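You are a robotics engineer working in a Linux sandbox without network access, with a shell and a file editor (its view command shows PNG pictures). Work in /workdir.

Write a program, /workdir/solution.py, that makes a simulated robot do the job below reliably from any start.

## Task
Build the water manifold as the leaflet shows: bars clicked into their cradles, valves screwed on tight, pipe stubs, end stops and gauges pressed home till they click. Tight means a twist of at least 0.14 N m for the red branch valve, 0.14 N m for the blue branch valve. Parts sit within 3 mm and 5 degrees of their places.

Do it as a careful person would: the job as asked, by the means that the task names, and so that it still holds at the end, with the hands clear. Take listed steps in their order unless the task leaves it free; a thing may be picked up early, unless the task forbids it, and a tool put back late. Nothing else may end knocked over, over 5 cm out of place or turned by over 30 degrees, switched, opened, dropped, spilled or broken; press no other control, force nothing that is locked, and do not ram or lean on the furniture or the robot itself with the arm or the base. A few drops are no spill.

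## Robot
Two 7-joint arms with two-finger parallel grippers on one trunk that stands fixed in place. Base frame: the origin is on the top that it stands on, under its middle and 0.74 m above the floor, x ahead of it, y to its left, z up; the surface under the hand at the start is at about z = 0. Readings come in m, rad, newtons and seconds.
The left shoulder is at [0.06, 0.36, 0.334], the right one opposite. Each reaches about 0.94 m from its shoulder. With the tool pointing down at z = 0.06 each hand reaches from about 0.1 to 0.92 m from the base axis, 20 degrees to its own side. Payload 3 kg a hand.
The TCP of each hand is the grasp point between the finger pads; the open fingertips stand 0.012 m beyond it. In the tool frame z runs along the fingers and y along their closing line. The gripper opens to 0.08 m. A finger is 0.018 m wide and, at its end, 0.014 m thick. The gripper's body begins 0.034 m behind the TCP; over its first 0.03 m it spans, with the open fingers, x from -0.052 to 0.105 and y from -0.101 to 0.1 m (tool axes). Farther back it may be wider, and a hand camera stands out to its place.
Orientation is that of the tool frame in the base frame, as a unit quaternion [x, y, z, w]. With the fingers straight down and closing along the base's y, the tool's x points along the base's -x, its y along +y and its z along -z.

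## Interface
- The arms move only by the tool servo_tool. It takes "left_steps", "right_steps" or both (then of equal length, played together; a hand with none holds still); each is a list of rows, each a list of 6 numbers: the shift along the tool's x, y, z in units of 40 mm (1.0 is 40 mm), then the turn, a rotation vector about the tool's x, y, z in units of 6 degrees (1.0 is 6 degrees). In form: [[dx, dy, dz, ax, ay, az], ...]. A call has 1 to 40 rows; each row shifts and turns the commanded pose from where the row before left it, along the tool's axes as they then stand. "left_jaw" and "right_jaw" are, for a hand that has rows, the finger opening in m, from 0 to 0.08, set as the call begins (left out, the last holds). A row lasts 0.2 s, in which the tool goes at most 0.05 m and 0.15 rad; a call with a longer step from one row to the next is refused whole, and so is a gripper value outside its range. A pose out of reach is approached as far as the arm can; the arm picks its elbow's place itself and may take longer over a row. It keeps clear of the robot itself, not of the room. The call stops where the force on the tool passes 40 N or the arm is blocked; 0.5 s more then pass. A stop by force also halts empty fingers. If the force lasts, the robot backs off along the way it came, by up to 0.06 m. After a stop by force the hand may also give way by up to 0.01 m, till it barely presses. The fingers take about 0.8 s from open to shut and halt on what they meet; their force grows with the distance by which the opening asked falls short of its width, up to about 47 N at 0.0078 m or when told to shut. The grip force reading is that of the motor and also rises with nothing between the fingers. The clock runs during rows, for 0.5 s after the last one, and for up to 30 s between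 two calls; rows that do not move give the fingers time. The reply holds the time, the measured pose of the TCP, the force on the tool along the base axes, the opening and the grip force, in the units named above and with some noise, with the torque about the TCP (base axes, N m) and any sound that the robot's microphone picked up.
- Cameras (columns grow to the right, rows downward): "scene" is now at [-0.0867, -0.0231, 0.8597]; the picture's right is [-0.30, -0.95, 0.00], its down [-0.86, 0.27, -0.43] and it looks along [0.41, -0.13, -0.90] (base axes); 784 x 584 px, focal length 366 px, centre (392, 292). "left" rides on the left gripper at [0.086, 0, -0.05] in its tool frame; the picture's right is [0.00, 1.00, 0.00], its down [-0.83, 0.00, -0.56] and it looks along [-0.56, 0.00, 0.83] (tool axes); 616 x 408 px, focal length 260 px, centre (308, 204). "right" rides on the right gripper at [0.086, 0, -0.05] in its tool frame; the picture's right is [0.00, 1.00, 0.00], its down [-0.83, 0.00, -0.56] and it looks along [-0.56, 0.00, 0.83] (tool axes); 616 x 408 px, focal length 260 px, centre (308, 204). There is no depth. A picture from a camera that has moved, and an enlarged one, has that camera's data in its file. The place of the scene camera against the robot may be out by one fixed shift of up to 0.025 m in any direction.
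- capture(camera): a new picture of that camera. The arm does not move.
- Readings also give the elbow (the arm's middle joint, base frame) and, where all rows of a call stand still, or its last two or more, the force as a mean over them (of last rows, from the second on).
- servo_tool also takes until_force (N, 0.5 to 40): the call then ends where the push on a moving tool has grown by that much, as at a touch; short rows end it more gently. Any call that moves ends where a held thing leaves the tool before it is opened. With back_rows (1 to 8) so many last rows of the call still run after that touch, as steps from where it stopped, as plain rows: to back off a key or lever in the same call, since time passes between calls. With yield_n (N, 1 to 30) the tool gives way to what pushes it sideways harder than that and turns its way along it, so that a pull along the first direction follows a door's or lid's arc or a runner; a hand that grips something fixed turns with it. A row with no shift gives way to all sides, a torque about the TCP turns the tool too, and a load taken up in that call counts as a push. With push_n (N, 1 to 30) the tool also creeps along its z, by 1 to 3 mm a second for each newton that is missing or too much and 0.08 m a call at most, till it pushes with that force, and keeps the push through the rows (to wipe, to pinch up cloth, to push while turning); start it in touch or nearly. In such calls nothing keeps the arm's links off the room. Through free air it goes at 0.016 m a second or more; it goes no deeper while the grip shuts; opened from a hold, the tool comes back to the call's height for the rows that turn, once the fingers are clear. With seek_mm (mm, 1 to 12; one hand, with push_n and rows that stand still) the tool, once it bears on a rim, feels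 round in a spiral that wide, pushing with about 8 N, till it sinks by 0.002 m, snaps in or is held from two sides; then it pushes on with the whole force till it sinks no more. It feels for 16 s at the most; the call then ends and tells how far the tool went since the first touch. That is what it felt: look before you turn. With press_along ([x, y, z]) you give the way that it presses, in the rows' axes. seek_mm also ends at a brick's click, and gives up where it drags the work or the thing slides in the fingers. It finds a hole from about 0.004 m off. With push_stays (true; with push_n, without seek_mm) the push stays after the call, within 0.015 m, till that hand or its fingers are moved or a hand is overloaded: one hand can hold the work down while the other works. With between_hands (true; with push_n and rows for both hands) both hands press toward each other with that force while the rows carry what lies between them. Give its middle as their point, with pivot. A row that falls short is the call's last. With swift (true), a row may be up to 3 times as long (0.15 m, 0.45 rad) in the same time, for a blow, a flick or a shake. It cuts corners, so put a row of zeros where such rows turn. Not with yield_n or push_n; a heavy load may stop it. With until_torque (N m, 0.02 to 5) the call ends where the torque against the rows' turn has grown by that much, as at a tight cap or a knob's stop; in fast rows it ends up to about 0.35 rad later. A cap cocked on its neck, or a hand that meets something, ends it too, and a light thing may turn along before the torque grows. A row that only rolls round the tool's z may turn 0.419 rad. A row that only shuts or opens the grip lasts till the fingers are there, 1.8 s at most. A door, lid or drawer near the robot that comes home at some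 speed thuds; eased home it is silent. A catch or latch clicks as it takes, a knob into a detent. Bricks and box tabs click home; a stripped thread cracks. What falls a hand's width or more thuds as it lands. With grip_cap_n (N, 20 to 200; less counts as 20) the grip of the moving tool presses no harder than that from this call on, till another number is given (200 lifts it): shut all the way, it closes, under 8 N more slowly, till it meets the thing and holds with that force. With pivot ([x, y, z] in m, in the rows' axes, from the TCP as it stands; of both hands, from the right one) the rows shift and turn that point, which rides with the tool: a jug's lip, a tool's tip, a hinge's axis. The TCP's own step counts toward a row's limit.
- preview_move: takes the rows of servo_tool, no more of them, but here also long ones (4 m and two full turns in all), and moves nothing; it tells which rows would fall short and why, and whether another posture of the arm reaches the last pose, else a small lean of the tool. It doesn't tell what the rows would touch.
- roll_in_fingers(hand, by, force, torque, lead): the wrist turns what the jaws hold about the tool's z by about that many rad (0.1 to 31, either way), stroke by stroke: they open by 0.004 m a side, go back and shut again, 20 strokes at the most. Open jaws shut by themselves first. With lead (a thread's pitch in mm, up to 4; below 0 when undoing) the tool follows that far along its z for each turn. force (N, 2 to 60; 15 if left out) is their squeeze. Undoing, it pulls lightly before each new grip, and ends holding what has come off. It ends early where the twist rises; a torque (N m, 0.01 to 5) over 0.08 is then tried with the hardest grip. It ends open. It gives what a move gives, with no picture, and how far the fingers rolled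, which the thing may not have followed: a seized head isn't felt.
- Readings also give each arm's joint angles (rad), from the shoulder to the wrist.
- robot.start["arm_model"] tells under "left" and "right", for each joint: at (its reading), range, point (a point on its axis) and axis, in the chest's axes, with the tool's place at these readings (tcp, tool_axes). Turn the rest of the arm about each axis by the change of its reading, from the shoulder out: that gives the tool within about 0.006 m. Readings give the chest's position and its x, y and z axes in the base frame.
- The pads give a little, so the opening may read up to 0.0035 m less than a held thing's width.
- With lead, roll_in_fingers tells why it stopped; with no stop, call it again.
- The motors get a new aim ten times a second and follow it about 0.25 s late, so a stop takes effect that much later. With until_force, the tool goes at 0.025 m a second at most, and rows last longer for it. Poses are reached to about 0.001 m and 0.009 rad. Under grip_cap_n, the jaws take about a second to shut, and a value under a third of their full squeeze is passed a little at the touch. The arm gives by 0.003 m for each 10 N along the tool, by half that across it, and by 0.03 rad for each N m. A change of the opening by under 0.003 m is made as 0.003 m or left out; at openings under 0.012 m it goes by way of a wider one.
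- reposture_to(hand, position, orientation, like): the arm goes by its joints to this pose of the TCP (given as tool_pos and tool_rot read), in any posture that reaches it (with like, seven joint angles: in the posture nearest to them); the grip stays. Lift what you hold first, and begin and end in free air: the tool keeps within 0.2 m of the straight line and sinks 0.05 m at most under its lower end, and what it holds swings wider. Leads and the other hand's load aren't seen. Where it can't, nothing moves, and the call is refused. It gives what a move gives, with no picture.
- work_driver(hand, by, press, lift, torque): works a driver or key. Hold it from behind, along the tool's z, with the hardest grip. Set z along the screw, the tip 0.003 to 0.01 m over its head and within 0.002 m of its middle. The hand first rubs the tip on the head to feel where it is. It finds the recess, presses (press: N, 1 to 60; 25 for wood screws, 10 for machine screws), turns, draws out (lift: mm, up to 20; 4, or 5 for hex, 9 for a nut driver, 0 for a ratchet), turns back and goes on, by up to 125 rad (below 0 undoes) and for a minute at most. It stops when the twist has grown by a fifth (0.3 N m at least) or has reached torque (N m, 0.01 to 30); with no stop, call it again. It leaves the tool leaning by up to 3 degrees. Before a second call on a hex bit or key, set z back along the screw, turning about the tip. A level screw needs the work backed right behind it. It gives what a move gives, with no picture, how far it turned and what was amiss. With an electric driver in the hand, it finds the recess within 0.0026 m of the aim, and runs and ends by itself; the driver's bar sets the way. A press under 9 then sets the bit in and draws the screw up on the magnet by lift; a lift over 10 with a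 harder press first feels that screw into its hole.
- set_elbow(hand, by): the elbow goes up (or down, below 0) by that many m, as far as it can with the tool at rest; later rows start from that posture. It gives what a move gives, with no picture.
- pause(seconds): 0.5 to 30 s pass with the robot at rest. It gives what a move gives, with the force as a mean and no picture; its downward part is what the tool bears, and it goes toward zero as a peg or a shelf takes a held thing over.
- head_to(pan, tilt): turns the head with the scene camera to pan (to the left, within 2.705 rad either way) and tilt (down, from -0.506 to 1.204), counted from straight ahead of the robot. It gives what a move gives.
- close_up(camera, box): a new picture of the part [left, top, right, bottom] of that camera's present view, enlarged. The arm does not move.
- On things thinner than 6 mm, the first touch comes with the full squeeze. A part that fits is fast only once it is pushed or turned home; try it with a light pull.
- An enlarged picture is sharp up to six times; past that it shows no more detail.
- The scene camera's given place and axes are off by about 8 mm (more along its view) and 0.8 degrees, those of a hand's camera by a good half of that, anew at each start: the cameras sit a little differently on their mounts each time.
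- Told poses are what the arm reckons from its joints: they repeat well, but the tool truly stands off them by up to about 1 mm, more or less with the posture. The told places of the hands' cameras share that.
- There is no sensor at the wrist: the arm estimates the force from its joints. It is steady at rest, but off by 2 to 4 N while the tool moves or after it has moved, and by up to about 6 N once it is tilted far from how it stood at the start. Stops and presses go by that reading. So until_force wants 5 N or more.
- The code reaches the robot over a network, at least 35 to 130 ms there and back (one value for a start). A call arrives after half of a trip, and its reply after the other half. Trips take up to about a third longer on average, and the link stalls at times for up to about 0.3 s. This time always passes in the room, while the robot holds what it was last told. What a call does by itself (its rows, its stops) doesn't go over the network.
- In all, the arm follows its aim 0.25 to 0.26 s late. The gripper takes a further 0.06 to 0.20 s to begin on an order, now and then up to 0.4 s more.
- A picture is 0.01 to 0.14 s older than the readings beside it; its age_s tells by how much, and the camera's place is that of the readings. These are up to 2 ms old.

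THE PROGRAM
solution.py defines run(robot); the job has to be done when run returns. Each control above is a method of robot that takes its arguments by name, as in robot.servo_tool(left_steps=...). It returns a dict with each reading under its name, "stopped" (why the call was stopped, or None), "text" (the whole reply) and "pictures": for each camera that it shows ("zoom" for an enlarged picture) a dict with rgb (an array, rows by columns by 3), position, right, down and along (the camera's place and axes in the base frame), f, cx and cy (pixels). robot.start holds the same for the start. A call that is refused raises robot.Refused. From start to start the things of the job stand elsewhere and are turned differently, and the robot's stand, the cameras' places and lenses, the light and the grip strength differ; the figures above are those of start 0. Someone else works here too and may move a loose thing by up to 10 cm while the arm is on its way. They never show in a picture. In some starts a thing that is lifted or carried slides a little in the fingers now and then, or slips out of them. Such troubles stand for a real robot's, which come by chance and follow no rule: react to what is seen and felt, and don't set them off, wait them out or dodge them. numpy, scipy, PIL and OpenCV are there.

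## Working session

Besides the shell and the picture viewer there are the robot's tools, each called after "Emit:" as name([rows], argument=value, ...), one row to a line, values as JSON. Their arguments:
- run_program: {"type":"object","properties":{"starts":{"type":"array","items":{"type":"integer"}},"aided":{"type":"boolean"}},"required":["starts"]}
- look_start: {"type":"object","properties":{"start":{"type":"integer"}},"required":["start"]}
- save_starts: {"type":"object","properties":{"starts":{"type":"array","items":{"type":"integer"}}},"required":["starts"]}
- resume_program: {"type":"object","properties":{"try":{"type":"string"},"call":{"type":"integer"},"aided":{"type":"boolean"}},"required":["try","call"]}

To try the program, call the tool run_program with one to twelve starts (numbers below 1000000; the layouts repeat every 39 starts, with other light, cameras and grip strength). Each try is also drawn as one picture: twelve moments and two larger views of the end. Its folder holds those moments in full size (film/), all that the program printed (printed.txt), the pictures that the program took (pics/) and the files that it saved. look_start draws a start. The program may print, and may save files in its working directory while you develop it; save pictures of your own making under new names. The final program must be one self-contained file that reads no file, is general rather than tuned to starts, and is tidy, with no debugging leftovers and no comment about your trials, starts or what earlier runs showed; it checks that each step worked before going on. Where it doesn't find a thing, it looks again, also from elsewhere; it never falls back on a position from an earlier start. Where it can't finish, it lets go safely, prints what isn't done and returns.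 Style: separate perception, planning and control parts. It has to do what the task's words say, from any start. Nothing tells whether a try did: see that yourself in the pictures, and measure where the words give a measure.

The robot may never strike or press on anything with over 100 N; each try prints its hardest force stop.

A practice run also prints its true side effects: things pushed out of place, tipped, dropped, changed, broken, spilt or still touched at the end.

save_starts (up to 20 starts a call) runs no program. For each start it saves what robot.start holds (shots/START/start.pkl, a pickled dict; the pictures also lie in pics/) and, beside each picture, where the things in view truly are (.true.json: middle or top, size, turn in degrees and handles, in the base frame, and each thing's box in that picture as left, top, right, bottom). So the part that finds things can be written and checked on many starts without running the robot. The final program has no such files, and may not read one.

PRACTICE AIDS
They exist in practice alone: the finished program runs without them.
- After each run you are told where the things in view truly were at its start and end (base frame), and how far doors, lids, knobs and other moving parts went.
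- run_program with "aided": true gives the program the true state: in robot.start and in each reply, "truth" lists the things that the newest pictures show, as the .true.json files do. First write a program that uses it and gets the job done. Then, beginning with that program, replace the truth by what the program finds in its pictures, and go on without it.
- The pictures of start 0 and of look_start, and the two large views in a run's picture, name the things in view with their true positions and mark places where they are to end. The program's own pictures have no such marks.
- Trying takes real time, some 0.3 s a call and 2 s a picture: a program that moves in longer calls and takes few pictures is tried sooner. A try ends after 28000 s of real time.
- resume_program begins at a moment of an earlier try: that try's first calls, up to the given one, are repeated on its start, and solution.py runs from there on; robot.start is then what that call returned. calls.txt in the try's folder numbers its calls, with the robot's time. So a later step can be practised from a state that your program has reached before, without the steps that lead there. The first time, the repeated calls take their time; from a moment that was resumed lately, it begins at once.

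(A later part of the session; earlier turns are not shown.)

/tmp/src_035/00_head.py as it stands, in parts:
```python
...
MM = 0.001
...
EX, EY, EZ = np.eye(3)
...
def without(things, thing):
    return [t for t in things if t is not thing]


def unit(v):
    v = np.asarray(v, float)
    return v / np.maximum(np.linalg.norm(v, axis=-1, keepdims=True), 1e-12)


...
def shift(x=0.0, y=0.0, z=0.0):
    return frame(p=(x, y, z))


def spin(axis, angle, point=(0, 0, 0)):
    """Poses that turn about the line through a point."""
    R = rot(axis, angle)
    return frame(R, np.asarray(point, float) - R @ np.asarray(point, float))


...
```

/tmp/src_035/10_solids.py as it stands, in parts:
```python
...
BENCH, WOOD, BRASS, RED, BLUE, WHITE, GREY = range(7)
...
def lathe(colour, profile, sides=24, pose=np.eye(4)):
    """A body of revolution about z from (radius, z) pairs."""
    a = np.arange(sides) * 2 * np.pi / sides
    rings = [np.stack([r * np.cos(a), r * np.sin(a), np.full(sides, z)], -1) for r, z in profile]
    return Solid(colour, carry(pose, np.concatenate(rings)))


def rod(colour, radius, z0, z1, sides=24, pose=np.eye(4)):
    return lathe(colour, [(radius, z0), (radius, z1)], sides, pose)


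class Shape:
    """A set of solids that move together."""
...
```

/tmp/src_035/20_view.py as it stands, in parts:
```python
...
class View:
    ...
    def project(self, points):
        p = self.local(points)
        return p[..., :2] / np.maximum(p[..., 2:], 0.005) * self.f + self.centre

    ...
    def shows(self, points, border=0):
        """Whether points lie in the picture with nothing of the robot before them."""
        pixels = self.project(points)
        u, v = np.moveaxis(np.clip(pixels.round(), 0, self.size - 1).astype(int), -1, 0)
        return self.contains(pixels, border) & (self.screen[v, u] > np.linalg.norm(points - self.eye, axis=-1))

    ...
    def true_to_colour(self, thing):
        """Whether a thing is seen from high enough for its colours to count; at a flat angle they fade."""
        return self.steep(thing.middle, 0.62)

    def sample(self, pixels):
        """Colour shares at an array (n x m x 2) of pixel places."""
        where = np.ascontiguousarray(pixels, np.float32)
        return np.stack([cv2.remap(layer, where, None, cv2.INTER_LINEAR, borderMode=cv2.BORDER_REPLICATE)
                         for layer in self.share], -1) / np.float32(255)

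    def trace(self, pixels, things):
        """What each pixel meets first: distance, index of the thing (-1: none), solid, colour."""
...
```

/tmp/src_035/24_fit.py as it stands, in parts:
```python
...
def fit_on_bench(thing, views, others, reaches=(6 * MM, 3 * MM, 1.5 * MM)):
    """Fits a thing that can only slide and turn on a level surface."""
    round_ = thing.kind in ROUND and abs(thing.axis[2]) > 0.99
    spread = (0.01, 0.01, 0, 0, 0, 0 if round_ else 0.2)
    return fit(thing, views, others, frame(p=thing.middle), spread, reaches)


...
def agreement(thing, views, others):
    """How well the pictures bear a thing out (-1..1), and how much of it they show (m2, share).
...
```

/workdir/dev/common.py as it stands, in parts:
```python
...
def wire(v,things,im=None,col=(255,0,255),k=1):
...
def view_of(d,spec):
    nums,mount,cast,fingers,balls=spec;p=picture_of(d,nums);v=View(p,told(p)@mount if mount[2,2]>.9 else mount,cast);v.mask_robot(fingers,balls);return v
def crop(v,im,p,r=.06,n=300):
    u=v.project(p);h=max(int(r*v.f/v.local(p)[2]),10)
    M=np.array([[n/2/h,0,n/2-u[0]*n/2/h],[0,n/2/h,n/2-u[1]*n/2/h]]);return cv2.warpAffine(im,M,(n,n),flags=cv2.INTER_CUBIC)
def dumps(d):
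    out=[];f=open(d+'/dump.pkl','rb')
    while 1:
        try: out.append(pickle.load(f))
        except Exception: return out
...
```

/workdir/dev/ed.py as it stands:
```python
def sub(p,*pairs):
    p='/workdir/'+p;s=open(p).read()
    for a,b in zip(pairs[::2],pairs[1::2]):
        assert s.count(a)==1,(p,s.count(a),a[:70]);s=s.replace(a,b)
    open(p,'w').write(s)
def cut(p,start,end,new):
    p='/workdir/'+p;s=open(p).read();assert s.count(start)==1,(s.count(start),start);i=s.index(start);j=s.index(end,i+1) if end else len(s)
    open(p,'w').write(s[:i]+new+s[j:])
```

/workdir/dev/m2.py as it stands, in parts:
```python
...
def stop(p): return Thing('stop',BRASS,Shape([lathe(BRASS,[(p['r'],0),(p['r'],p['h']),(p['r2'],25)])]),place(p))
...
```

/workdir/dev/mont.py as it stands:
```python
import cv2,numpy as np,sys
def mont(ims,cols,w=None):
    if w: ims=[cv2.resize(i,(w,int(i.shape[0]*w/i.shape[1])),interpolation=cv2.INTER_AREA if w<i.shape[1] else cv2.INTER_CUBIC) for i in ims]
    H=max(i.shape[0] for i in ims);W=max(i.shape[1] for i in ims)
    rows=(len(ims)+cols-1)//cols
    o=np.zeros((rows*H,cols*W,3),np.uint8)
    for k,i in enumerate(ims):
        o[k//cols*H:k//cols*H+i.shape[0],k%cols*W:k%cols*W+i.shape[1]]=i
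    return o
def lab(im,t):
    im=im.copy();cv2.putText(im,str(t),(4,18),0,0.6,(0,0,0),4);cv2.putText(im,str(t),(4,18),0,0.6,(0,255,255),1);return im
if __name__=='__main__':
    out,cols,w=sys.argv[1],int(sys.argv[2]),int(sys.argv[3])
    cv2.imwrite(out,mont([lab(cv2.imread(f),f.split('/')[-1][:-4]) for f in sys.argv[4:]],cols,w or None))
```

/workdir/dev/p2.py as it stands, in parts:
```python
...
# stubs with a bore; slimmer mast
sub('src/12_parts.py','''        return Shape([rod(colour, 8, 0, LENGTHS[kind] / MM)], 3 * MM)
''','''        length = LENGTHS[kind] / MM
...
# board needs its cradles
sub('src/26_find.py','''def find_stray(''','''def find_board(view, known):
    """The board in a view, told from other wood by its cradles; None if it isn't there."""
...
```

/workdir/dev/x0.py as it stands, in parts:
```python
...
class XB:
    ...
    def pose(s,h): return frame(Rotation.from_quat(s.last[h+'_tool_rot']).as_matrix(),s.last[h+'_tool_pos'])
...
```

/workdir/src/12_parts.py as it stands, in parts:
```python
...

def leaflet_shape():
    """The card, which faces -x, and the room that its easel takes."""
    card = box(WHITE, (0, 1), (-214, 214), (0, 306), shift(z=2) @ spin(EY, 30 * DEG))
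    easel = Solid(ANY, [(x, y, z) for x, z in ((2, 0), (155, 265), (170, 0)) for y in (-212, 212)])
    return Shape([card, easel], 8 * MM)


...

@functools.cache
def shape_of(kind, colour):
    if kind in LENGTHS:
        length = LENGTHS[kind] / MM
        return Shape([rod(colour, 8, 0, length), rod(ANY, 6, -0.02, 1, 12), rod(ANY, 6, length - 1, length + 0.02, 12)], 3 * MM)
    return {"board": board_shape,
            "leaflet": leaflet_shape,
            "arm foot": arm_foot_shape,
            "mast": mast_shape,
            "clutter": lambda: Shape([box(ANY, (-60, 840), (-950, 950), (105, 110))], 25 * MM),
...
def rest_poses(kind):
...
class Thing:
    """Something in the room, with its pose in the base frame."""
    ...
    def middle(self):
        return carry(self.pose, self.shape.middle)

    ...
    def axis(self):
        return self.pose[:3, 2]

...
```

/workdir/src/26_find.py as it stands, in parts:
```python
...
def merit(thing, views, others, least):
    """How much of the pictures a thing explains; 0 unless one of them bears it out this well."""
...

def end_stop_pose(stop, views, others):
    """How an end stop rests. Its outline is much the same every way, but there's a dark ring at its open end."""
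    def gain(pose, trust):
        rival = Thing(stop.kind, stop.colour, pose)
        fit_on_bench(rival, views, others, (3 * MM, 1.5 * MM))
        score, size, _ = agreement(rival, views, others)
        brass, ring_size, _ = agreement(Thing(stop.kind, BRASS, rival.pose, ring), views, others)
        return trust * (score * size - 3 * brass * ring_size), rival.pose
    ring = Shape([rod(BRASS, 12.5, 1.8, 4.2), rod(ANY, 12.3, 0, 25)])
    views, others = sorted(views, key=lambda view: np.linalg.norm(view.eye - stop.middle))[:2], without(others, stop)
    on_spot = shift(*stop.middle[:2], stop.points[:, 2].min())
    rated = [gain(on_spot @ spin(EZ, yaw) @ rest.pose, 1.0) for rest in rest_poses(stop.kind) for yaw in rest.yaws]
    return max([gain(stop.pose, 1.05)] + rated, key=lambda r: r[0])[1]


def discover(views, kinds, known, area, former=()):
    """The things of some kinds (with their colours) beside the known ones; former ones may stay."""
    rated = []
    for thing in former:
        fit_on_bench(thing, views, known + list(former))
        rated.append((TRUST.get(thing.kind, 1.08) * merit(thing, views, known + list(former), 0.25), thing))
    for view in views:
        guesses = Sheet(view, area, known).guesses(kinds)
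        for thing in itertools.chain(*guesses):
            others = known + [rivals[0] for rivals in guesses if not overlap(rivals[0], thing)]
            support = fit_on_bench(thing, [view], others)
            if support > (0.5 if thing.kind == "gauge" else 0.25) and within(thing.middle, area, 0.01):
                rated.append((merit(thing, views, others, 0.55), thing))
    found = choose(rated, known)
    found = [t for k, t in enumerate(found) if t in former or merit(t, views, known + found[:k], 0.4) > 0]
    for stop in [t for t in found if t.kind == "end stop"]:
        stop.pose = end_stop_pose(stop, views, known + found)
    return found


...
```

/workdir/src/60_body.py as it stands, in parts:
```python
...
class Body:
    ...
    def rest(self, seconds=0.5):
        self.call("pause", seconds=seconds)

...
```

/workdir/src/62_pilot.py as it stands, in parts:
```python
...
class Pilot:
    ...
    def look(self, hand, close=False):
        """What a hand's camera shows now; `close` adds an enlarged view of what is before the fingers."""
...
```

```bash
cd /workdir && grep -n "end stop" runs/035_start6/log.txt | head -60 | cut -c1-230; cat dev/t_es.py
```

```text
313:2480.4 #1851 PLAN end stop 2s right mount end stop [485.6, -310.0, 12.5] w 24.8 lean [0.0, 0.0] to [362.2, -150.1, 154.5] cost 3.1
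319:2510.6 #1874   update new [('end stop', [527.9, -316.3, 12.5], np.float64(1.0))] gone []
320:2510.6 #1874 PLAN end stop 2s right mount end stop [477.6, 47.5, 12.5] w 24.8 lean [0.0, 0.0] to [362.2, -150.1, 154.5] cost 2.5
321:2520.6 #1881   update new [('end stop', [536.6, 51.4, 12.5], np.float64(1.0))] gone [('end stop', [477.6, 47.5, 12.5])]
323:2520.6 #1881 PLAN end stop 1s right mount end stop [527.9, -316.3, 12.5] w 24.8 lean [15.0, 15.0] to [362.2, -150.1, 154.5] cost 6.9
347:2633.0 #1939 SETBACK right the end stop does not go in w 0.0237
351:2659.8 #1963 PLAN end stop 1s right mount end stop [530.4, -316.6, 12.5] w 24.8 lean [15.0, 15.0] to [362.2, -150.1, 154.5] cost 7.4
375:2777.8 #2023 SETBACK right the end stop does not go in w 0.025
379:2792.5 #2035   update new [('end stop', [547.9, -386.9, 12.5], np.float64(1.0))] gone []
380:2792.5 #2035 PLAN end stop 1s right mount end stop [536.6, 51.4, 12.5] w 24.8 lean [0.0, 0.0] to [362.2, -150.1, 154.5] cost 2.5
391:2852.6 #2081 PLAN end stop 1s right mount end stop [479.9, 215.1, 12.5] w 24.8 lean [0.0, 0.0] to [362.1, -70.1, 154.5] cost 2.5
402:2912.3 #2127 PLAN end stop 1s right mount end stop [547.9, -386.9, 12.5] w 24.8 lean [15.0, 15.0] to [267.7, -230.2, 154.5] cost 7.6
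403:2921.5 #2132   update new [('end stop', [548.0, -411.7, 12.5], np.float64(1.0))] gone [('end stop', [548.0, -412.2, 12.5])]
406:2930.1 #2137 SETBACK right the end stop slipped out of the fingers w 0.0
408:2936.9 #2146   update new [('end stop', [548.0, -351.5, 12.5], np.float64(1.0))] gone []
409:2936.9 #2146 PLAN end stop 1s right mount end stop [548.0, -351.5, 12.5] w 24.8 lean [15.0, 15.0] to [267.7, -230.2, 154.5] cost 8.2
434:3052.3 #2204 SETBACK right the end stop does not go in w 0.0244
440:3079.5 #2229 PLAN end stop 1s right mount end stop [550.2, -348.4, 12.5] w 24.8 lean [15.0, 15.0] to [267.7, -230.2, 154.5] cost 9.6
465:3191.4 #2287 SETBACK right the end stop does not go in w 0.0231
471:3220.1 #2312 PLAN end stop 1s right mount end stop [550.7, -347.5, 12.5] w 24.8 lean [15.0, 15.0] to [267.7, -230.2, 154.5] cost 10.3
495:3329.6 #2369 SETBACK right the end stop does not go in w 0.0231
501:3354.0 #2392 PLAN end stop 1s right mount end stop [551.8, -345.1, 12.5] w 24.8 lean [30.0, 30.0] to [267.7, -230.2, 154.5] cost 11.7
525:3474.5 #2456 SETBACK right the end stop does not go in w 0.0231
529:3502.8 #2481 PLAN end stop 1s right mount end stop [549.9, -348.8, 12.5] w 24.8 lean [15.0, 15.0] to [267.7, -230.2, 154.5] cost 11.0
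556:3622.3 #2541 SETBACK right the end stop does not go in w 0.0231
565:3653.1 #2569 PLAN end stop 1s right mount end stop [550.4, -347.8, 12.5] w 24.8 lean [15.0, 15.0] to [267.7, -230.2, 154.5] cost 12.1
569:3669.7 #2580 SETBACK right the end stop slipped out of the fingers w 0.0
571:3677.2 #2589   update new [('end stop', [561.0, -372.3, 12.5], np.float64(1.0))] gone []
572:3677.2 #2589 PLAN end stop 1s right mount end stop [561.0, -372.3, 12.5] w 24.8 lean [15.0, 15.0] to [267.7, -230.2, 154.5] cost 9.4
573:3686.5 #2596   update new [('end stop', [561.3, -372.5, 12.4], np.float64(0.0))] gone [('end stop', [559.1, -373.7, 12.5])]
575:3686.5 #2596 PLAN end stop 1s right mount end stop [548.1, -413.2, 12.5] w 24.8 lean [15.0, 15.0] to [267.7, -230.2, 154.5] cost 8.2
587:3731.7 #2626 PLAN end stop 4s right carry end stop [561.3, -372.5, 12.4] w 24.8 lean [45.0, 45.0] to [322.1, -727.0, 17.0] cost 8.4
591:3766.7 #2649 PLAN end stop 1s right mount end stop [320.7, -726.8, 12.4] w 24.8 lean [48.0, 42.0] to [268.8, -145.9, 158.5] cost 10.4
592:3779.0 #2657   update new [('end stop', [319.6, -725.6, 12.5], np.float64(1.0))] gone [('end stop', [320.3, -726.1, 12.4])]
594:3779.0 #2657 PLAN end stop 1s right mount end stop [319.6, -725.6, 12.5] w 24.8 lean [0.0, 0.0] to [267.6, -150.2, 154.5] cost 5.3
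595:3790.6 #2665   update new [('end stop', [320.1, -726.0, 12.4], np.float64(0.0))] gone [('end stop', [320.5, -723.0, 12.5])]
597:3790.6 #2665 PLAN end stop 1s right mount end stop [320.1, -726.0, 12.4] w 24.8 lean [48.0, 42.0] to [268.8, -145.9, 158.5] cost 10.2
598:3801.3 #2673   update new [('end stop', [319.4, -726.2, 12.5], np.float64(1.0))] gone [('end stop', [320.6, -726.3, 12.4])]
600:3801.3 #2673 PLAN end stop 1s right mount end stop [319.4, -726.2, 12.5] w 24.8 lean [0.0, 0.0] to [267.6, -150.2, 154.5] cost 5.3
602:3820.1 #2686 SETBACK right the fingers missed the end stop w 0.038
604:3827.6 #2695   update new [('end stop', [317.0, -724.3, 12.5], np.float64(1.0))] gone [('end stop', [319.9, -724.1, 12.5])]
605:3827.6 #2695 PLAN end stop 1s right mount end stop [317.0, -724.3, 12.5] w 24.8 lean [0.0, 0.0] to [267.6, -150.2, 154.5] cost 4.9
606:3835.0 #2701   update new [('end stop', [318.5, -724.1, 12.4], np.float64(0.0))] gone [('end stop', [316.6, -723.8, 12.5])]
608:3835.0 #2701 PLAN end stop 1s right mount end stop [318.5, -724.1, 12.4] w 24.8 lean [48.0, 42.0] to [268.8, -145.9, 158.5] cost 10.2
609:3846.4 #2709   update new [('end stop', [317.3, -723.3, 12.5], np.float64(1.0))] gone [('end stop', [318.4, -723.7, 12.4])]
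611:3846.4 #2709 PLAN end stop 1s right mount end stop [317.3, -723.3, 12.5] w 24.8 lean [0.0, 0.0] to [267.6, -150.2, 154.5] cost 5.3
612:3857.3 #2717   update new [('end stop', [318.2, -724.0, 12.4], np.float64(0.0))] gone [('end stop', [318.2, -720.9, 12.5])]
614:3857.3 #2717 PLAN end stop 1s right mount end stop [318.2, -724.0, 12.4] w 24.8 lean [48.0, 42.0] to [268.8, -145.9, 158.5] cost 10.1
615:3868.0 #2725   update new [('end stop', [317.3, -723.4, 12.5], np.float64(1.0))] gone [('end stop', [318.4, -723.7, 12.4])]
617:3868.0 #2725 PLAN end stop 1s right mount end stop [317.3, -723.4, 12.5] w 24.8 lean [0.0, 0.0] to [267.6, -150.2, 154.5] cost 5.3
618:3878.7 #2733   update new [('end stop', [318.3, -723.8, 12.4], np.float64(0.0))] gone [('end stop', [318.3, -720.7, 12.5])]
620:3878.7 #2733 PLAN end stop 1s right mount end stop [318.3, -723.8, 12.4] w 24.8 lean [48.0, 42.0] to [268.8, -145.9, 158.5] cost 10.2
621:3889.2 #2741   update new [('end stop', [317.3, -723.5, 12.5], np.float64(1.0))] gone [('end stop', [318.3, -723.9, 12.4])]
623:3889.2 #2741 PLAN end stop 1s right mount end stop [317.3, -723.5, 12.5] w 24.8 lean [0.0, 0.0] to [267.6, -150.2, 154.5] cost 5.3
624:3900.1 #2749   update new [('end stop', [318.1, -723.8, 12.4], np.float64(0.0))] gone [('end stop', [318.2, -721.1, 12.5])]
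626:3900.1 #2749 PLAN end stop 1s right mount end stop [318.1, -723.8, 12.4] w 24.8 lean [48.0, 42.0] to [268.8, -145.9, 158.5] cost 10.2
627:3910.9 #2757   update new [('end stop', [317.1, -723.5, 12.5], np.float64(1.0))] gone [('end stop', [318.1, -723.8, 12.4])]
629:3910.9 #2757 PLAN end stop 1s right mount end stop [317.1, -723.5, 12.5] w 24.8 lean [0.0, 0.0] to [267.6, -150.2, 154.5] cost 5.3
630:3921.9 #2765   update new [('end stop', [318.1, -723.9, 12.4], np.float64(0.0))] gone [('end stop', [318.1, -720.6, 12.5])]
632:3921.9 #2765 PLAN end stop 1s right mount end stop [318.1, -723.9, 12.4] w 24.8 lean [48.0, 42.0] to [268.8, -145.9, 158.5] cost 10.2
from common import *
d='runs/035_start6';ims=[];cl=[]
for tag,n,specs,things,extra in dumps(d):
    if tag=='update' and n in (1874,1881+7,1963,2589,2596,2632,2657,2665,2681,2695,2701,1859) and specs:
        v=view_of(d,specs[0]);p={1874:(.527,-.316),1888:(.527,-.316),1963:(.53,-.316),2589:(.561,-.372),2596:(.561,-.372),2632:(.561,-.372),1859:(.485,-.31)}.get(n,(.319,-.725))
        p=np.r_[p,.012];ims.append(lab(crop(v,np.ascontiguousarray(v.rgb[...,::-1]),p,.03,200),n));cl.append(crop(v,showclass(v),p,.03,200))
cv2.imwrite('v/a.png',mont(ims[:6]+cl[:6]+ims[6:]+cl[6:],6))
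```

```bash
cd /workdir && python3 dev/t_es.py
```

```text
(no output)
```

View /workdir/v/a.png

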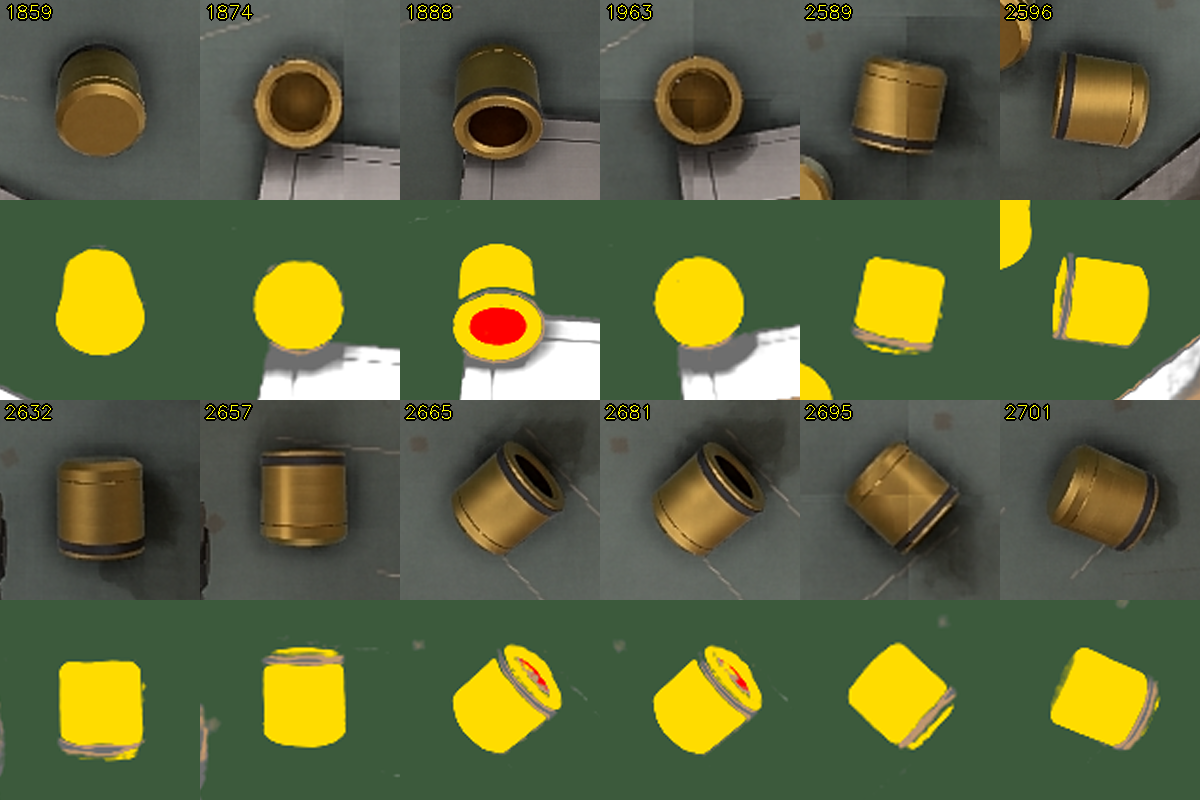

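```bash
cd /workdir && cat > /tmp/e.py <<'EOF'
import sys; sys.path.insert(0,'dev')
from ed import *
cut('src/26_find.py','def end_stop_pose(','def discover(','''def end_stop_pose(stop, views, others):
    """How an end stop rests. Its outline is much the same every way, but its open end has a dark ring and bore."""
    view, others = min(views, key=lambda view: np.linalg.norm(view.eye - stop.middle)), without(others, stop)
    across = np.linspace(-22, 22, 45) * MM
    points = stop.middle + np.stack(np.meshgrid(across, across), -1).reshape(-1, 2) @ view.pose[:3, :2].T
    pixels = view.project(points)
    depth, _, _, colour = view.trace(pixels, others)
    clear = view.shows(points) & (colour != BRASS) & (depth > np.linalg.norm(view.eye - stop.middle))
    if clear.mean() < 0.8 or not view.true_to_colour(stop):
        return stop.pose
    pixels = pixels[clear].astype(np.float32)
    gleam = view.sample(pixels[None])[0, :, BRASS] * np.sqrt(cv2.remap(view.rgb, pixels[None], None, cv2.INTER_LINEAR)[0, :, 0] / 255)
    shape, shades = Shape([rod(BRASS, 12.3, 0, 1.4), rod(BRASS, 12.4, 1.4, 4.4), rod(BRASS, 8.2, -0.1, 1),
                           lathe(BRASS, [(12.3, 4.4), (12.4, 22.5), (10.2, 25)])]), np.array([0.9, 0.1, 0.55, 1, 0])

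    def rated(pose, trust):
        rival = Thing(stop.kind, stop.colour, pose)
        fit_on_bench(rival, [view], others, (3 * MM, 1.5 * MM))
        solids = view.trace(pixels, [Thing(stop.kind, stop.colour, rival.pose, shape)])[2]
        return trust + np.corrcoef(shades[solids], gleam)[0, 1], rival.pose
    on_spot = shift(*stop.middle[:2], stop.points[:, 2].min())
    rivals = [rated(on_spot @ spin(EZ, yaw) @ rest.pose, 0.0) for rest in rest_poses(stop.kind) for yaw in rest.yaws]
    global DBG; DBG=[rated(stop.pose,0)[0],rivals[0][0],rivals[1][0],max(r[0] for r in rivals[2:])]
    return max([(rated(stop.pose, 0.015)[0], stop.pose)] + rivals, key=lambda r: r[0])[1]


''')
EOF
python3 /tmp/e.py && cat > dev/t_es2.py <<'EOF'
from common import *
ims=[];t0=time.time();N=0;ALL=os.environ.get('ALL')
for d in sys.argv[1:]:
  for tag,n,specs,things,extra in dumps(d):
    if tag!='update' or not specs or not extra: continue
    T=[Thing(*t) for t in things];p=extra[0]
    S=[t for t in T if t.kind=='end stop' and t.middle[2]<.03 and np.linalg.norm(t.middle[:2]-p[:2])<.11]
    if not S: continue
    views=[view_of(d,s) for s in specs]
    for s in S:
        us=[v for v in views if v.true_to_colour(s)]
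        if agreement(s,us,T)[2]<.4: continue
        fit_on_bench(s,views,T)
        if merit(s,views,T,.25)<=0: continue
        a=s.axis.copy();t1=time.time();DBG=None;s.pose=end_stop_pose(s,views,T);N+=1
        if ALL or s.axis[2]<.9 or a[2]<.9:
            print(d[-2:],n,s.middle,a,s.axis,'%.1fs'%(time.time()-t1),np.array(DBG));v=min(views,key=lambda v:np.linalg.norm(v.eye-s.middle))
            im=wire(v,[s],col=(0,255,0))
            ims.append(lab(crop(v,im,s.middle,.028,130),'%s %d %.0f'%(d[-2:],n,s.axis[2])))
print(N,time.time()-t0)
if ims: cv2.imwrite('v/a.png',mont(ims[:84],12))
EOF
ALL=1 timeout 500 python3 dev/t_es2.py runs/035_start6
```

```text
t6 1179 [0.478 0.047 0.013] [0. 0. 1.] [0. 0. 1.] 0.2s None
t6 1542 [ 0.484 -0.31   0.013] [0. 0. 1.] [0. 0. 1.] 0.2s None
t6 1729 [0.479 0.214 0.013] [0. 0. 1.] [0. 0. 1.] 0.2s None
t6 1859 [ 0.485 -0.31   0.013] [0. 0. 1.] [0. 0. 1.] 0.2s None
t6 1888 [ 0.526 -0.317  0.013] [0. 0. 1.] [ 0. -0. -1.] 0.2s None
t6 1963 [ 0.548 -0.412  0.013] [0. 0. 1.] [0. 0. 1.] 0.2s None
t6 1963 [ 0.53  -0.317  0.013] [0. 0. 1.] [0. 0. 1.] 0.2s None
t6 1970 [ 0.529 -0.317  0.013] [0. 0. 1.] [ 0. -0. -1.] 0.2s None
t6 1970 [ 0.548 -0.412  0.013] [0. 0. 1.] [0. 0. 1.] 0.2s None
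t6 2035 [ 0.548 -0.413  0.013] [0. 0. 1.] [0. 0. 1.] 0.2s None
t6 2042 [0.536 0.051 0.013] [0. 0. 1.] [0. 0. 1.] 0.2s None
t6 2086 [0.48  0.214 0.013] [0. 0. 1.] [0. 0. 1.] 0.2s None
t6 2132 [ 0.548 -0.412  0.013] [0. 0. 1.] [0. 0. 1.] 0.2s None
t6 2132 [ 0.547 -0.387  0.013] [0. 0. 1.] [0. 0. 1.] 0.0s None
t6 2146 [ 0.547 -0.413  0.013] [0. 0. 1.] [0. 0. 1.] 0.2s None
t6 2152 [ 0.547 -0.413  0.013] [0. 0. 1.] [0. 0. 1.] 0.2s None
t6 2152 [ 0.548 -0.353  0.013] [0. 0. 1.] [0. 0. 1.] 0.2s None
t6 2212 [ 0.545 -0.409  0.013] [0. 0. 1.] [0. 0. 1.] 0.0s None
t6 2229 [ 0.548 -0.414  0.013] [0. 0. 1.] [0. 0. 1.] 0.2s None
t6 2229 [ 0.55  -0.348  0.013] [0. 0. 1.] [0. 0. 1.] 0.2s None
t6 2235 [ 0.549 -0.35   0.013] [0. 0. 1.] [0. 0. 1.] 0.0s None
t6 2235 [ 0.547 -0.414  0.013] [0. 0. 1.] [0. 0. 1.] 0.2s None
t6 2296 [ 0.549 -0.408  0.013] [0. 0. 1.] [0. 0. 1.] 0.0s None
t6 2312 [ 0.548 -0.414  0.013] [0. 0. 1.] [0. 0. 1.] 0.2s None
t6 2312 [ 0.551 -0.347  0.013] [0. 0. 1.] [0. 0. 1.] 0.2s None
t6 2318 [ 0.55  -0.348  0.013] [0. 0. 1.] [0. 0. 1.] 0.0s None
t6 2318 [ 0.547 -0.413  0.013] [0. 0. 1.] [0. 0. 1.] 0.2s None
t6 2376 [ 0.548 -0.41   0.013] [0. 0. 1.] [0. 0. 1.] 0.0s None
t6 2392 [ 0.548 -0.414  0.013] [0. 0. 1.] [0. 0. 1.] 0.2s None
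t6 2392 [ 0.552 -0.345  0.013] [0. 0. 1.] [0. 0. 1.] 0.1s None
t6 2481 [ 0.547 -0.413  0.013] [0. 0. 1.] [0. 0. 1.] 0.1s None
t6 2481 [ 0.55  -0.349  0.013] [0. 0. 1.] [0. 0. 1.] 0.2s None
t6 2487 [ 0.55  -0.351  0.013] [0. 0. 1.] [0. 0. 1.] 0.0s None
t6 2487 [ 0.547 -0.413  0.013] [0. 0. 1.] [0. 0. 1.] 0.2s None
t6 2553 [ 0.55  -0.41   0.013] [0. 0. 1.] [0. 0. 1.] 0.0s None
t6 2569 [ 0.548 -0.414  0.013] [0. 0. 1.] [0. 0. 1.] 0.2s None
t6 2569 [ 0.55  -0.348  0.013] [0. 0. 1.] [0. 0. 1.] 0.2s None
t6 2575 [ 0.55  -0.349  0.013] [0. 0. 1.] [0. 0. 1.] 0.0s None
t6 2575 [ 0.547 -0.413  0.013] [0. 0. 1.] [0. 0. 1.] 0.2s None
t6 2589 [ 0.548 -0.414  0.013] [0. 0. 1.] [0. 0. 1.] 0.2s None
t6 2596 [ 0.548 -0.413  0.013] [0. 0. 1.] [0. 0. 1.] 0.2s None
t6 2596 [ 0.561 -0.372  0.012] [0. 0. 1.] [-0.331  0.944  0.   ] 0.2s None
t6 2600 [ 0.548 -0.412  0.013] [0. 0. 1.] [0. 0. 1.] 0.2s None
t6 2632 [ 0.562 -0.373  0.012] [-0.312  0.95   0.   ] [-0.312  0.95   0.   ] 0.2s None
t6 2657 [ 0.32  -0.726  0.012] [-1.    -0.004  0.   ] [-1.    -0.004  0.   ] 0.2s None
t6 2665 [ 0.32  -0.726  0.012] [0. 0. 1.] [-0.999  0.041  0.   ] 0.2s None
t6 2673 [ 0.321 -0.726  0.012] [-1.    -0.008  0.   ] [-1.    -0.008  0.   ] 0.2s None
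t6 2681 [ 0.32  -0.726  0.012] [0. 0. 1.] [-1.    0.03  0.  ] 0.2s None
t6 2695 [ 0.318 -0.724  0.012] [0. 0. 1.] [-0.999 -0.053  0.   ] 0.2s None
t6 2701 [ 0.319 -0.724  0.012] [0. 0. 1.] [-0.995 -0.101  0.   ] 0.2s None
t6 2709 [ 0.318 -0.724  0.012] [-0.999 -0.049  0.   ] [-0.999 -0.049  0.   ] 0.2s None
t6 2717 [ 0.318 -0.724  0.012] [0. 0. 1.] [-0.999 -0.04   0.   ] 0.2s None
t6 2725 [ 0.318 -0.724  0.012] [-0.999 -0.038  0.   ] [-0.999 -0.038  0.   ] 0.2s None
t6 2733 [ 0.318 -0.724  0.012] [0. 0. 1.] [-0.998 -0.059  0.   ] 0.2s None
t6 2741 [ 0.318 -0.724  0.012] [-1.   -0.03  0.  ] [-1.   -0.03  0.  ] 0.2s None
t6 2749 [ 0.318 -0.724  0.012] [0. 0. 1.] [-0.998 -0.058  0.   ] 0.2s None
t6 2757 [ 0.318 -0.724  0.012] [-0.999 -0.036  0.   ] [-0.999 -0.036  0.   ] 0.2s None
t6 2765 [ 0.318 -0.724  0.012] [0. 0. 1.] [-0.999 -0.041  0.   ] 0.2s None
t6 2773 [ 0.318 -0.723  0.012] [-0.999 -0.048  0.   ] [-0.999 -0.048  0.   ] 0.2s None
t6 2781 [ 0.318 -0.724  0.012] [0. 0. 1.] [-0.999 -0.043  0.   ] 0.2s None
t6 2789 [ 0.318 -0.724  0.012] [-0.999 -0.047  0.   ] [-0.999 -0.047  0.   ] 0.2s None
t6 2797 [ 0.318 -0.724  0.012] [0. 0. 1.] [-0.999 -0.043  0.   ] 0.2s None
t6 2805 [ 0.318 -0.724  0.012] [-0.999 -0.041  0.   ] [-0.999 -0.041  0.   ] 0.2s None
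t6 2813 [ 0.318 -0.724  0.012] [0. 0. 1.] [-0.999 -0.049  0.   ] 0.2s None
t6 2821 [ 0.318 -0.724  0.012] [-0.999 -0.033  0.   ] [-0.999 -0.033  0.   ] 0.2s None
t6 2829 [ 0.318 -0.724  0.012] [0. 0. 1.] [-0.999 -0.041  0.   ] 0.2s None
t6 2837 [ 0.318 -0.724  0.012] [-0.999 -0.037  0.   ] [-0.999 -0.037  0.   ] 0.2s None
t6 2845 [ 0.318 -0.724  0.012] [0. 0. 1.] [-0.998 -0.062  0.   ] 0.2s None
t6 2853 [ 0.319 -0.724  0.012] [-0.999 -0.05   0.   ] [-0.999 -0.05   0.   ] 0.2s None
t6 2861 [ 0.318 -0.724  0.012] [0. 0. 1.] [-0.998 -0.06   0.   ] 0.2s None
t6 2869 [ 0.318 -0.724  0.012] [-0.999 -0.037  0.   ] [-0.999 -0.037  0.   ] 0.2s None
t6 2877 [ 0.318 -0.724  0.012] [0. 0. 1.] [-0.999 -0.045  0.   ] 0.2s None
t6 2992 [ 0.318 -0.724  0.012] [-0.999 -0.052  0.   ] [-0.999 -0.052  0.   ] 0.2s None
t6 3000 [ 0.318 -0.724  0.012] [0. 0. 1.] [-0.999 -0.039  0.   ] 0.2s None
t6 3008 [ 0.318 -0.724  0.012] [-0.999 -0.038  0.   ] [-0.999 -0.038  0.   ] 0.2s None
t6 3016 [ 0.318 -0.724  0.012] [0. 0. 1.] [-0.998 -0.058  0.   ] 0.2s None
t6 3024 [ 0.318 -0.724  0.012] [-0.999 -0.052  0.   ] [-0.999 -0.052  0.   ] 0.2s None
t6 3032 [ 0.318 -0.724  0.012] [0. 0. 1.] [-0.999 -0.044  0.   ] 0.2s None
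t6 3040 [ 0.318 -0.724  0.012] [-0.999 -0.054  0.   ] [-0.999 -0.054  0.   ] 0.2s None
t6 3048 [ 0.318 -0.724  0.012] [0. 0. 1.] [-0.999 -0.048  0.   ] 0.2s None
t6 3056 [ 0.318 -0.723  0.012] [-0.999 -0.044  0.   ] [-0.999 -0.044  0.   ] 0.2s None
t6 3064 [ 0.318 -0.724  0.012] [0. 0. 1.] [-0.999 -0.046  0.   ] 0.2s None
t6 3072 [ 0.318 -0.724  0.012] [-1.    -0.025  0.   ] [-1.    -0.025  0.   ] 0.2s None
t6 3080 [ 0.318 -0.724  0.012] [0. 0. 1.] [-0.999 -0.05   0.   ] 0.2s None
t6 3088 [ 0.318 -0.724  0.012] [-0.999 -0.042  0.   ] [-0.999 -0.042  0.   ] 0.2s None
t6 3096 [ 0.318 -0.724  0.012] [0. 0. 1.] [-0.999 -0.036  0.   ] 0.2s None
t6 3104 [ 0.318 -0.724  0.012] [-0.998 -0.057  0.   ] [-0.998 -0.057  0.   ] 0.2s None
t6 3112 [ 0.318 -0.724  0.012] [0. 0. 1.] [-0.999 -0.042  0.   ] 0.2s None
t6 3120 [ 0.319 -0.724  0.012] [-0.999 -0.044  0.   ] [-0.999 -0.044  0.   ] 0.2s None
t6 3128 [ 0.318 -0.724  0.012] [0. 0. 1.] [-0.999 -0.04   0.   ] 0.2s None
t6 3136 [ 0.318 -0.724  0.012] [-0.999 -0.038  0.   ] [-0.999 -0.038  0.   ] 0.2s None
t6 3144 [ 0.318 -0.724  0.012] [0. 0. 1.] [-0.998 -0.057  0.   ] 0.2s None
t6 3152 [ 0.318 -0.723  0.012] [-0.999 -0.043  0.   ] [-0.999 -0.043  0.   ] 0.2s None
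t6 3160 [ 0.318 -0.724  0.012] [0. 0. 1.] [-0.999 -0.038  0.   ] 0.2s None
t6 3168 [ 0.318 -0.724  0.012] [-0.999 -0.052  0.   ] [-0.999 -0.052  0.   ] 0.2s None
t6 3176 [ 0.318 -0.724  0.012] [0. 0. 1.] [-0.999 -0.047  0.   ] 0.2s None
t6 3184 [ 0.318 -0.724  0.012] [-0.999 -0.04   0.   ] [-0.999 -0.04   0.   ] 0.2s None
t6 3192 [ 0.318 -0.724  0.012] [0. 0. 1.] [-0.999 -0.04   0.   ] 0.2s None
t6 3200 [ 0.319 -0.724  0.012] [-0.999 -0.051  0.   ] [-0.999 -0.051  0.   ] 0.2s None
t6 3208 [ 0.318 -0.724  0.012] [0. 0. 1.] [-0.999 -0.053  0.   ] 0.2s None
100 23.37275218963623
```

```bash
cd /workdir && cat > dev/t_es.py <<'EOF'
from common import *
import common
d='runs/035_start6';ims=[]
for tag,n,specs,things,extra in dumps(d):
    if tag=='update' and specs and 1870<n<2590:
        T=[Thing(*t) for t in things]
        for p in [t.middle for t in T if t.kind=='end stop' and t.middle[0]>.5 and -.39<t.middle[1]<-.3]:
            s=[t for t in T if t.kind=='end stop' and np.allclose(t.middle,p)][0]
            views=[view_of(d,x) for x in specs];v=min(views,key=lambda v:np.linalg.norm(v.eye-s.middle))
            if not v.shows(p[None])[0]: continue
            common.DBG=None;s.pose=end_stop_pose(s,views,T);print(n,p,common.DBG and np.array(common.DBG),unit(v.eye-p)[2].round(2),np.linalg.norm(v.eye-p).round(2))
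            ims.append(lab(crop(v,np.ascontiguousarray(v.rgb[...,::-1]),p,.03,150),n))
cv2.imwrite('v/a.png',mont(ims,8))
EOF
python3 dev/t_es.py
```

```text
1888 [ 0.528 -0.316  0.013] [0.708 0.708 0.804 0.624] 0.74 0.14
1963 [ 0.532 -0.317  0.013] [0.946 0.946 0.845 0.835] 1.0 0.37
1970 [ 0.53  -0.317  0.013] [0.695 0.695 0.813 0.624] 0.74 0.14
2132 [ 0.548 -0.387  0.013] None 0.74 0.14
2152 [ 0.548 -0.352  0.013] [0.875 0.875 0.819 0.765] 0.9 0.16
2229 [ 0.549 -0.35   0.013] [0.946 0.946 0.844 0.827] 1.0 0.37
2235 [ 0.55  -0.348  0.013] None 0.9 0.16
2312 [ 0.55  -0.348  0.013] [0.934 0.935 0.91  0.83 ] 1.0 0.37
2318 [ 0.551 -0.347  0.013] None 0.91 0.16
2392 [ 0.551 -0.346  0.013] [0.93  0.929 0.853 0.822] 1.0 0.37
2399 [ 0.552 -0.345  0.013] None 0.62 0.12
2481 [ 0.551 -0.346  0.013] [0.945 0.945 0.735 0.816] 1.0 0.37
2487 [ 0.55  -0.349  0.013] None 0.9 0.16
2569 [ 0.55  -0.349  0.013] [0.938 0.938 0.866 0.824] 1.0 0.37
2575 [ 0.55  -0.348  0.013] None 0.9 0.16
```

View /workdir/v/a.png

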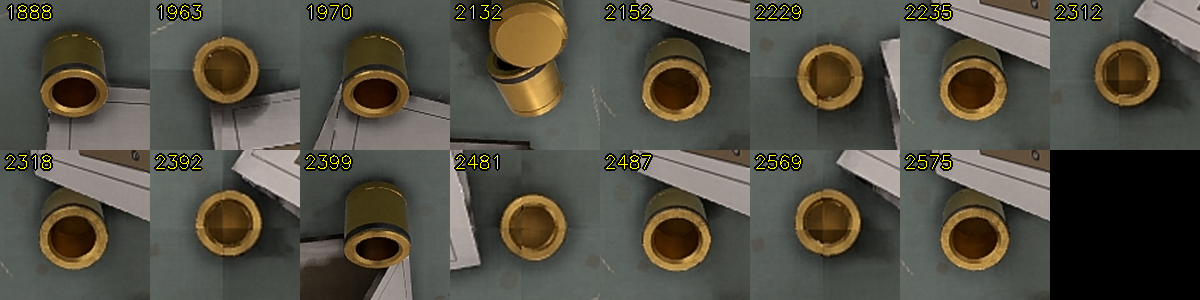

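```bash
cd /workdir && cat > /tmp/e.py <<'EOF'
import sys; sys.path.insert(0,'dev')
from ed import *
cut('src/26_find.py','def end_stop_pose(','def discover(','''def settle_end_stop(stop, views, others):
    """Finds out how an end stop rests. Its outline is much the same every way, but its open end has a dark ring and bore."""
    view = min(views, key=lambda view: np.linalg.norm(view.eye - stop.middle))
    others = [thing for thing in others if thing is not stop and thing.kind != "leaflet"]
    if agreement(stop, [view], others)[2] < 0.85 or not view.true_to_colour(stop):
        return
    across = np.arange(-26, 27) * MM
    pixels = view.project(stop.middle + np.stack(np.meshgrid(across, across), -1) @ view.pose[:3, :2].T).astype(np.float32)
    gleam = view.sample(pixels)[..., BRASS] * np.sqrt(cv2.remap(view.rgb, pixels, None, cv2.INTER_LINEAR)[..., 0], dtype=np.float32)
    pixels = pixels.reshape(-1, 2)
    gleam *= (view.trace(pixels, others)[3] != BRASS).reshape(gleam.shape)
    shape, shades = end_stop_shading()

    def likeness(pose):
        solids = view.trace(pixels, [Thing(stop.kind, stop.colour, pose, shape)])[2].reshape(gleam.shape)
        return cv2.matchTemplate(gleam, shades[solids[5:-5, 5:-5]], cv2.TM_CCOEFF_NORMED).max()
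    on_spot = shift(*stop.middle[:2], stop.points[:, 2].min())
    best = max((on_spot @ spin(EZ, yaw) @ rest.pose for rest in rest_poses(stop.kind) for yaw in rest.yaws), key=likeness)
    global DBG; DBG=[likeness(stop.pose),likeness(best)]+[max(likeness(on_spot @ spin(EZ, yaw) @ rest.pose) for yaw in rest.yaws) for rest in rest_poses(stop.kind)]
    if likeness(best) > likeness(stop.pose) + 0.015:
        stop.pose = best
        fit_on_bench(stop, views, others)


''')
sub('src/26_find.py','''        stop.pose = end_stop_pose(stop, views, known + found)''','''        settle_end_stop(stop, views, known + found)''')
sub('src/12_parts.py','''def leaflet_shape():''','''@functools.cache
def end_stop_shading():
    """An end stop's lip, ring, bore and body, and how bright these and the bench round them look."""
    solids = [rod(BRASS, 12.3, 0, 1.4), rod(BRASS, 12.4, 1.4, 4.4), rod(BRASS, 8.2, -0.1, 1),
              lathe(BRASS, [(12.3, 4.4), (12.4, 22.5), (10.2, 25)])]
    return Shape(solids), np.array([1, 0.1, 0.65, 0.9, 0], np.float32)


def leaflet_shape():''')
sub('dev/t_es.py','s.pose=end_stop_pose(s,views,T)','settle_end_stop(s,views,T)')
sub('dev/t_es2.py','DBG=None;s.pose=end_stop_pose(s,views,T)','common.DBG=None;settle_end_stop(s,views,T)','np.array(DBG)','np.array(common.DBG)','from common import *','from common import *\nimport common')
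EOF
python3 /tmp/e.py && python3 dev/t_es.py && ALL=1 timeout 500 python3 dev/t_es2.py runs/035_start6 | awk 'NR<8 || (NR>40 && NR<56)'
```

```text
1888 [ 0.528 -0.316  0.013] [0.687 0.834 0.687 0.834 0.644] 0.74 0.14
1963 [ 0.532 -0.317  0.013] [0.95  0.961 0.95  0.961 0.815] 1.0 0.37
1970 [ 0.53  -0.317  0.013] [0.689 0.831 0.689 0.831 0.649] 0.74 0.14
2132 [ 0.548 -0.387  0.013] None 0.74 0.14
2152 [ 0.548 -0.352  0.013] [0.88  0.891 0.88  0.891 0.782] 0.9 0.16
2229 [ 0.549 -0.35   0.013] [0.938 0.943 0.938 0.943 0.818] 1.0 0.37
2235 [ 0.55  -0.348  0.013] [0.899 0.899 0.899 0.875 0.808] 0.9 0.16
2312 [ 0.55  -0.348  0.013] [0.93  0.938 0.93  0.938 0.827] 1.0 0.37
2318 [ 0.551 -0.347  0.013] [0.871 0.871 0.871 0.842 0.793] 0.91 0.16
2392 [ 0.551 -0.346  0.013] [0.929 0.94  0.929 0.94  0.819] 1.0 0.37
2399 [ 0.552 -0.345  0.013] None 0.62 0.12
2481 [ 0.551 -0.346  0.013] [0.937 0.944 0.937 0.944 0.819] 1.0 0.37
2487 [ 0.55  -0.349  0.013] [0.871 0.877 0.871 0.877 0.778] 0.9 0.16
2569 [ 0.55  -0.349  0.013] [0.943 0.955 0.943 0.955 0.826] 1.0 0.37
2575 [ 0.55  -0.348  0.013] [0.868 0.868 0.868 0.865 0.793] 0.9 0.16
t6 1179 [0.478 0.047 0.013] [0. 0. 1.] [0. 0. 1.] 0.1s [0.872 0.872 0.872 0.76  0.83 ]
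t6 1542 [ 0.484 -0.31   0.013] [0. 0. 1.] [0. 0. 1.] 0.1s [0.911 0.911 0.911 0.816 0.867]
t6 1729 [0.479 0.214 0.013] [0. 0. 1.] [0. 0. 1.] 0.1s [0.906 0.906 0.906 0.781 0.877]
t6 1859 [ 0.485 -0.31   0.013] [0. 0. 1.] [0. 0. 1.] 0.1s [0.938 0.938 0.938 0.831 0.877]
t6 1888 [ 0.526 -0.317  0.013] [0. 0. 1.] [ 0. -0. -1.] 0.1s [0.683 0.832 0.683 0.832 0.64 ]
t6 1963 [ 0.548 -0.412  0.013] [0. 0. 1.] [0. 0. 1.] 0.1s [0.915 0.915 0.915 0.816 0.873]
t6 1963 [ 0.53  -0.317  0.013] [0. 0. 1.] [0. 0. 1.] 0.1s [0.949 0.96  0.949 0.96  0.814]
t6 2596 [ 0.548 -0.413  0.013] [0. 0. 1.] [0. 0. 1.] 0.1s [0.935 0.935 0.935 0.83  0.868]
t6 2596 [ 0.561 -0.372  0.012] [0. 0. 1.] [-0.317  0.949  0.   ] 0.1s [0.753 0.866 0.753 0.608 0.866]
t6 2600 [ 0.548 -0.412  0.013] [0. 0. 1.] [0. 0. 1.] 0.1s [0.857 0.857 0.857 0.763 0.812]
t6 2632 [ 0.562 -0.373  0.012] [-0.312  0.95   0.   ] [-0.312  0.95   0.   ] 0.1s [0.905 0.883 0.883 0.813 0.879]
t6 2657 [ 0.32  -0.726  0.012] [-1.    -0.004  0.   ] [-1.    -0.004  0.   ] 0.1s [0.92  0.919 0.883 0.813 0.919]
t6 2665 [ 0.32  -0.726  0.012] [0. 0. 1.] [-1.    -0.013  0.   ] 0.1s [0.736 0.865 0.736 0.619 0.865]
t6 2673 [ 0.321 -0.726  0.012] [-1.    -0.008  0.   ] [-1.    -0.008  0.   ] 0.1s [0.929 0.93  0.887 0.825 0.93 ]
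t6 2681 [ 0.32  -0.726  0.012] [0. 0. 1.] [-1.    -0.011  0.   ] 0.1s [0.742 0.867 0.742 0.623 0.867]
t6 2695 [ 0.318 -0.724  0.012] [0. 0. 1.] [-0.999 -0.054  0.   ] 0.1s [0.894 0.924 0.894 0.837 0.924]
t6 2701 [ 0.318 -0.724  0.012] [0. 0. 1.] [-0.999 -0.05   0.   ] 0.1s [0.822 0.897 0.822 0.678 0.897]
t6 2709 [ 0.318 -0.724  0.012] [-0.999 -0.049  0.   ] [-0.999 -0.049  0.   ] 0.1s [0.915 0.908 0.892 0.831 0.908]
t6 2717 [ 0.318 -0.724  0.012] [0. 0. 1.] [-0.999 -0.044  0.   ] 0.1s [0.783 0.922 0.783 0.655 0.922]
t6 2725 [ 0.318 -0.724  0.012] [-0.999 -0.038  0.   ] [-0.999 -0.038  0.   ] 0.1s [0.92  0.913 0.887 0.826 0.913]
t6 2733 [ 0.318 -0.724  0.012] [0. 0. 1.] [-0.999 -0.044  0.   ] 0.1s [0.78  0.919 0.78  0.646 0.919]
t6 2741 [ 0.318 -0.724  0.012] [-1.   -0.03  0.  ] [-1.   -0.03  0.  ] 0.1s [0.919 0.912 0.89  0.826 0.912]
```

```bash
cd /workdir && cat > dev/t_es3.py <<'EOF'
from common import *
import common
out=[]
for d in sys.argv[1:]:
  for tag,n,specs,things,extra in dumps(d):
    if tag!='update' or not specs: continue
    T=[Thing(*t) for t in things];p=extra[0] if extra else None
    S=[t for t in T if t.kind=='end stop' and t.middle[2]<.03 and (p is None or np.linalg.norm(t.middle[:2]-p[:2])<.11)]
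    if not S: continue
    views=[view_of(d,s) for s in specs]
    for s in S:
        us=[v for v in views if v.true_to_colour(s)]
        if agreement(s,us,T)[2]<.4: continue
        fit_on_bench(s,views,T)
        if merit(s,views,T,.25)<=0: continue
        a=s.axis.copy();common.DBG=None;pose=s.pose;settle_end_stop(s,views,T);s.pose=pose
        if common.DBG:
            v=min(views,key=lambda v:np.linalg.norm(v.eye-s.middle))
            out.append((d,n,a[2],common.DBG,unit(v.eye-s.middle)[2],crop(v,np.ascontiguousarray(v.rgb[...,::-1]),s.middle,.03,100)))
pickle.dump(out,open('/tmp/es_%d.pkl'%os.getpid(),'wb'))
EOF
rm -f /tmp/es_*.pkl; (timeout 550 python3 dev/t_es3.py runs/034_start* &  timeout 550 python3 dev/t_es3.py $(ls -d runs/035_start* | grep -v start6$) ; wait); cat > /tmp/s.py <<'EOF'
import sys;sys.path.insert(0,'/workdir/dev')
from common import *
out=[o for f in glob.glob('/tmp/es_*.pkl') for o in pickle.load(open(f,'rb'))]
A=np.array([o[3] for o in out]);print(len(A))
print('upside',np.percentile(A[:,3]-A[:,2],[0,50,90,97,99,100]));print('lying',np.percentile(A[:,4]-A[:,2],[0,50,90,97,99,100]))
k=list(np.argsort(-(A[:,3]-A[:,2]))[:12])+list(np.argsort(-(A[:,4]-A[:,2]))[:24])
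cv2.imwrite('v/a.png',mont([lab(out[i][5],'%.0f %.0f %.0f'%(100*A[i,2],100*(A[i,3]-A[i,2]),100*(A[i,4]-A[i,2]))) for i in k],12))
EOF
python3 /tmp/s.py
```

```text
271
upside [-0.137 -0.09  -0.034 -0.03  -0.028 -0.007]
lying [-0.119 -0.052  0.01   0.013  0.016  0.045]
```

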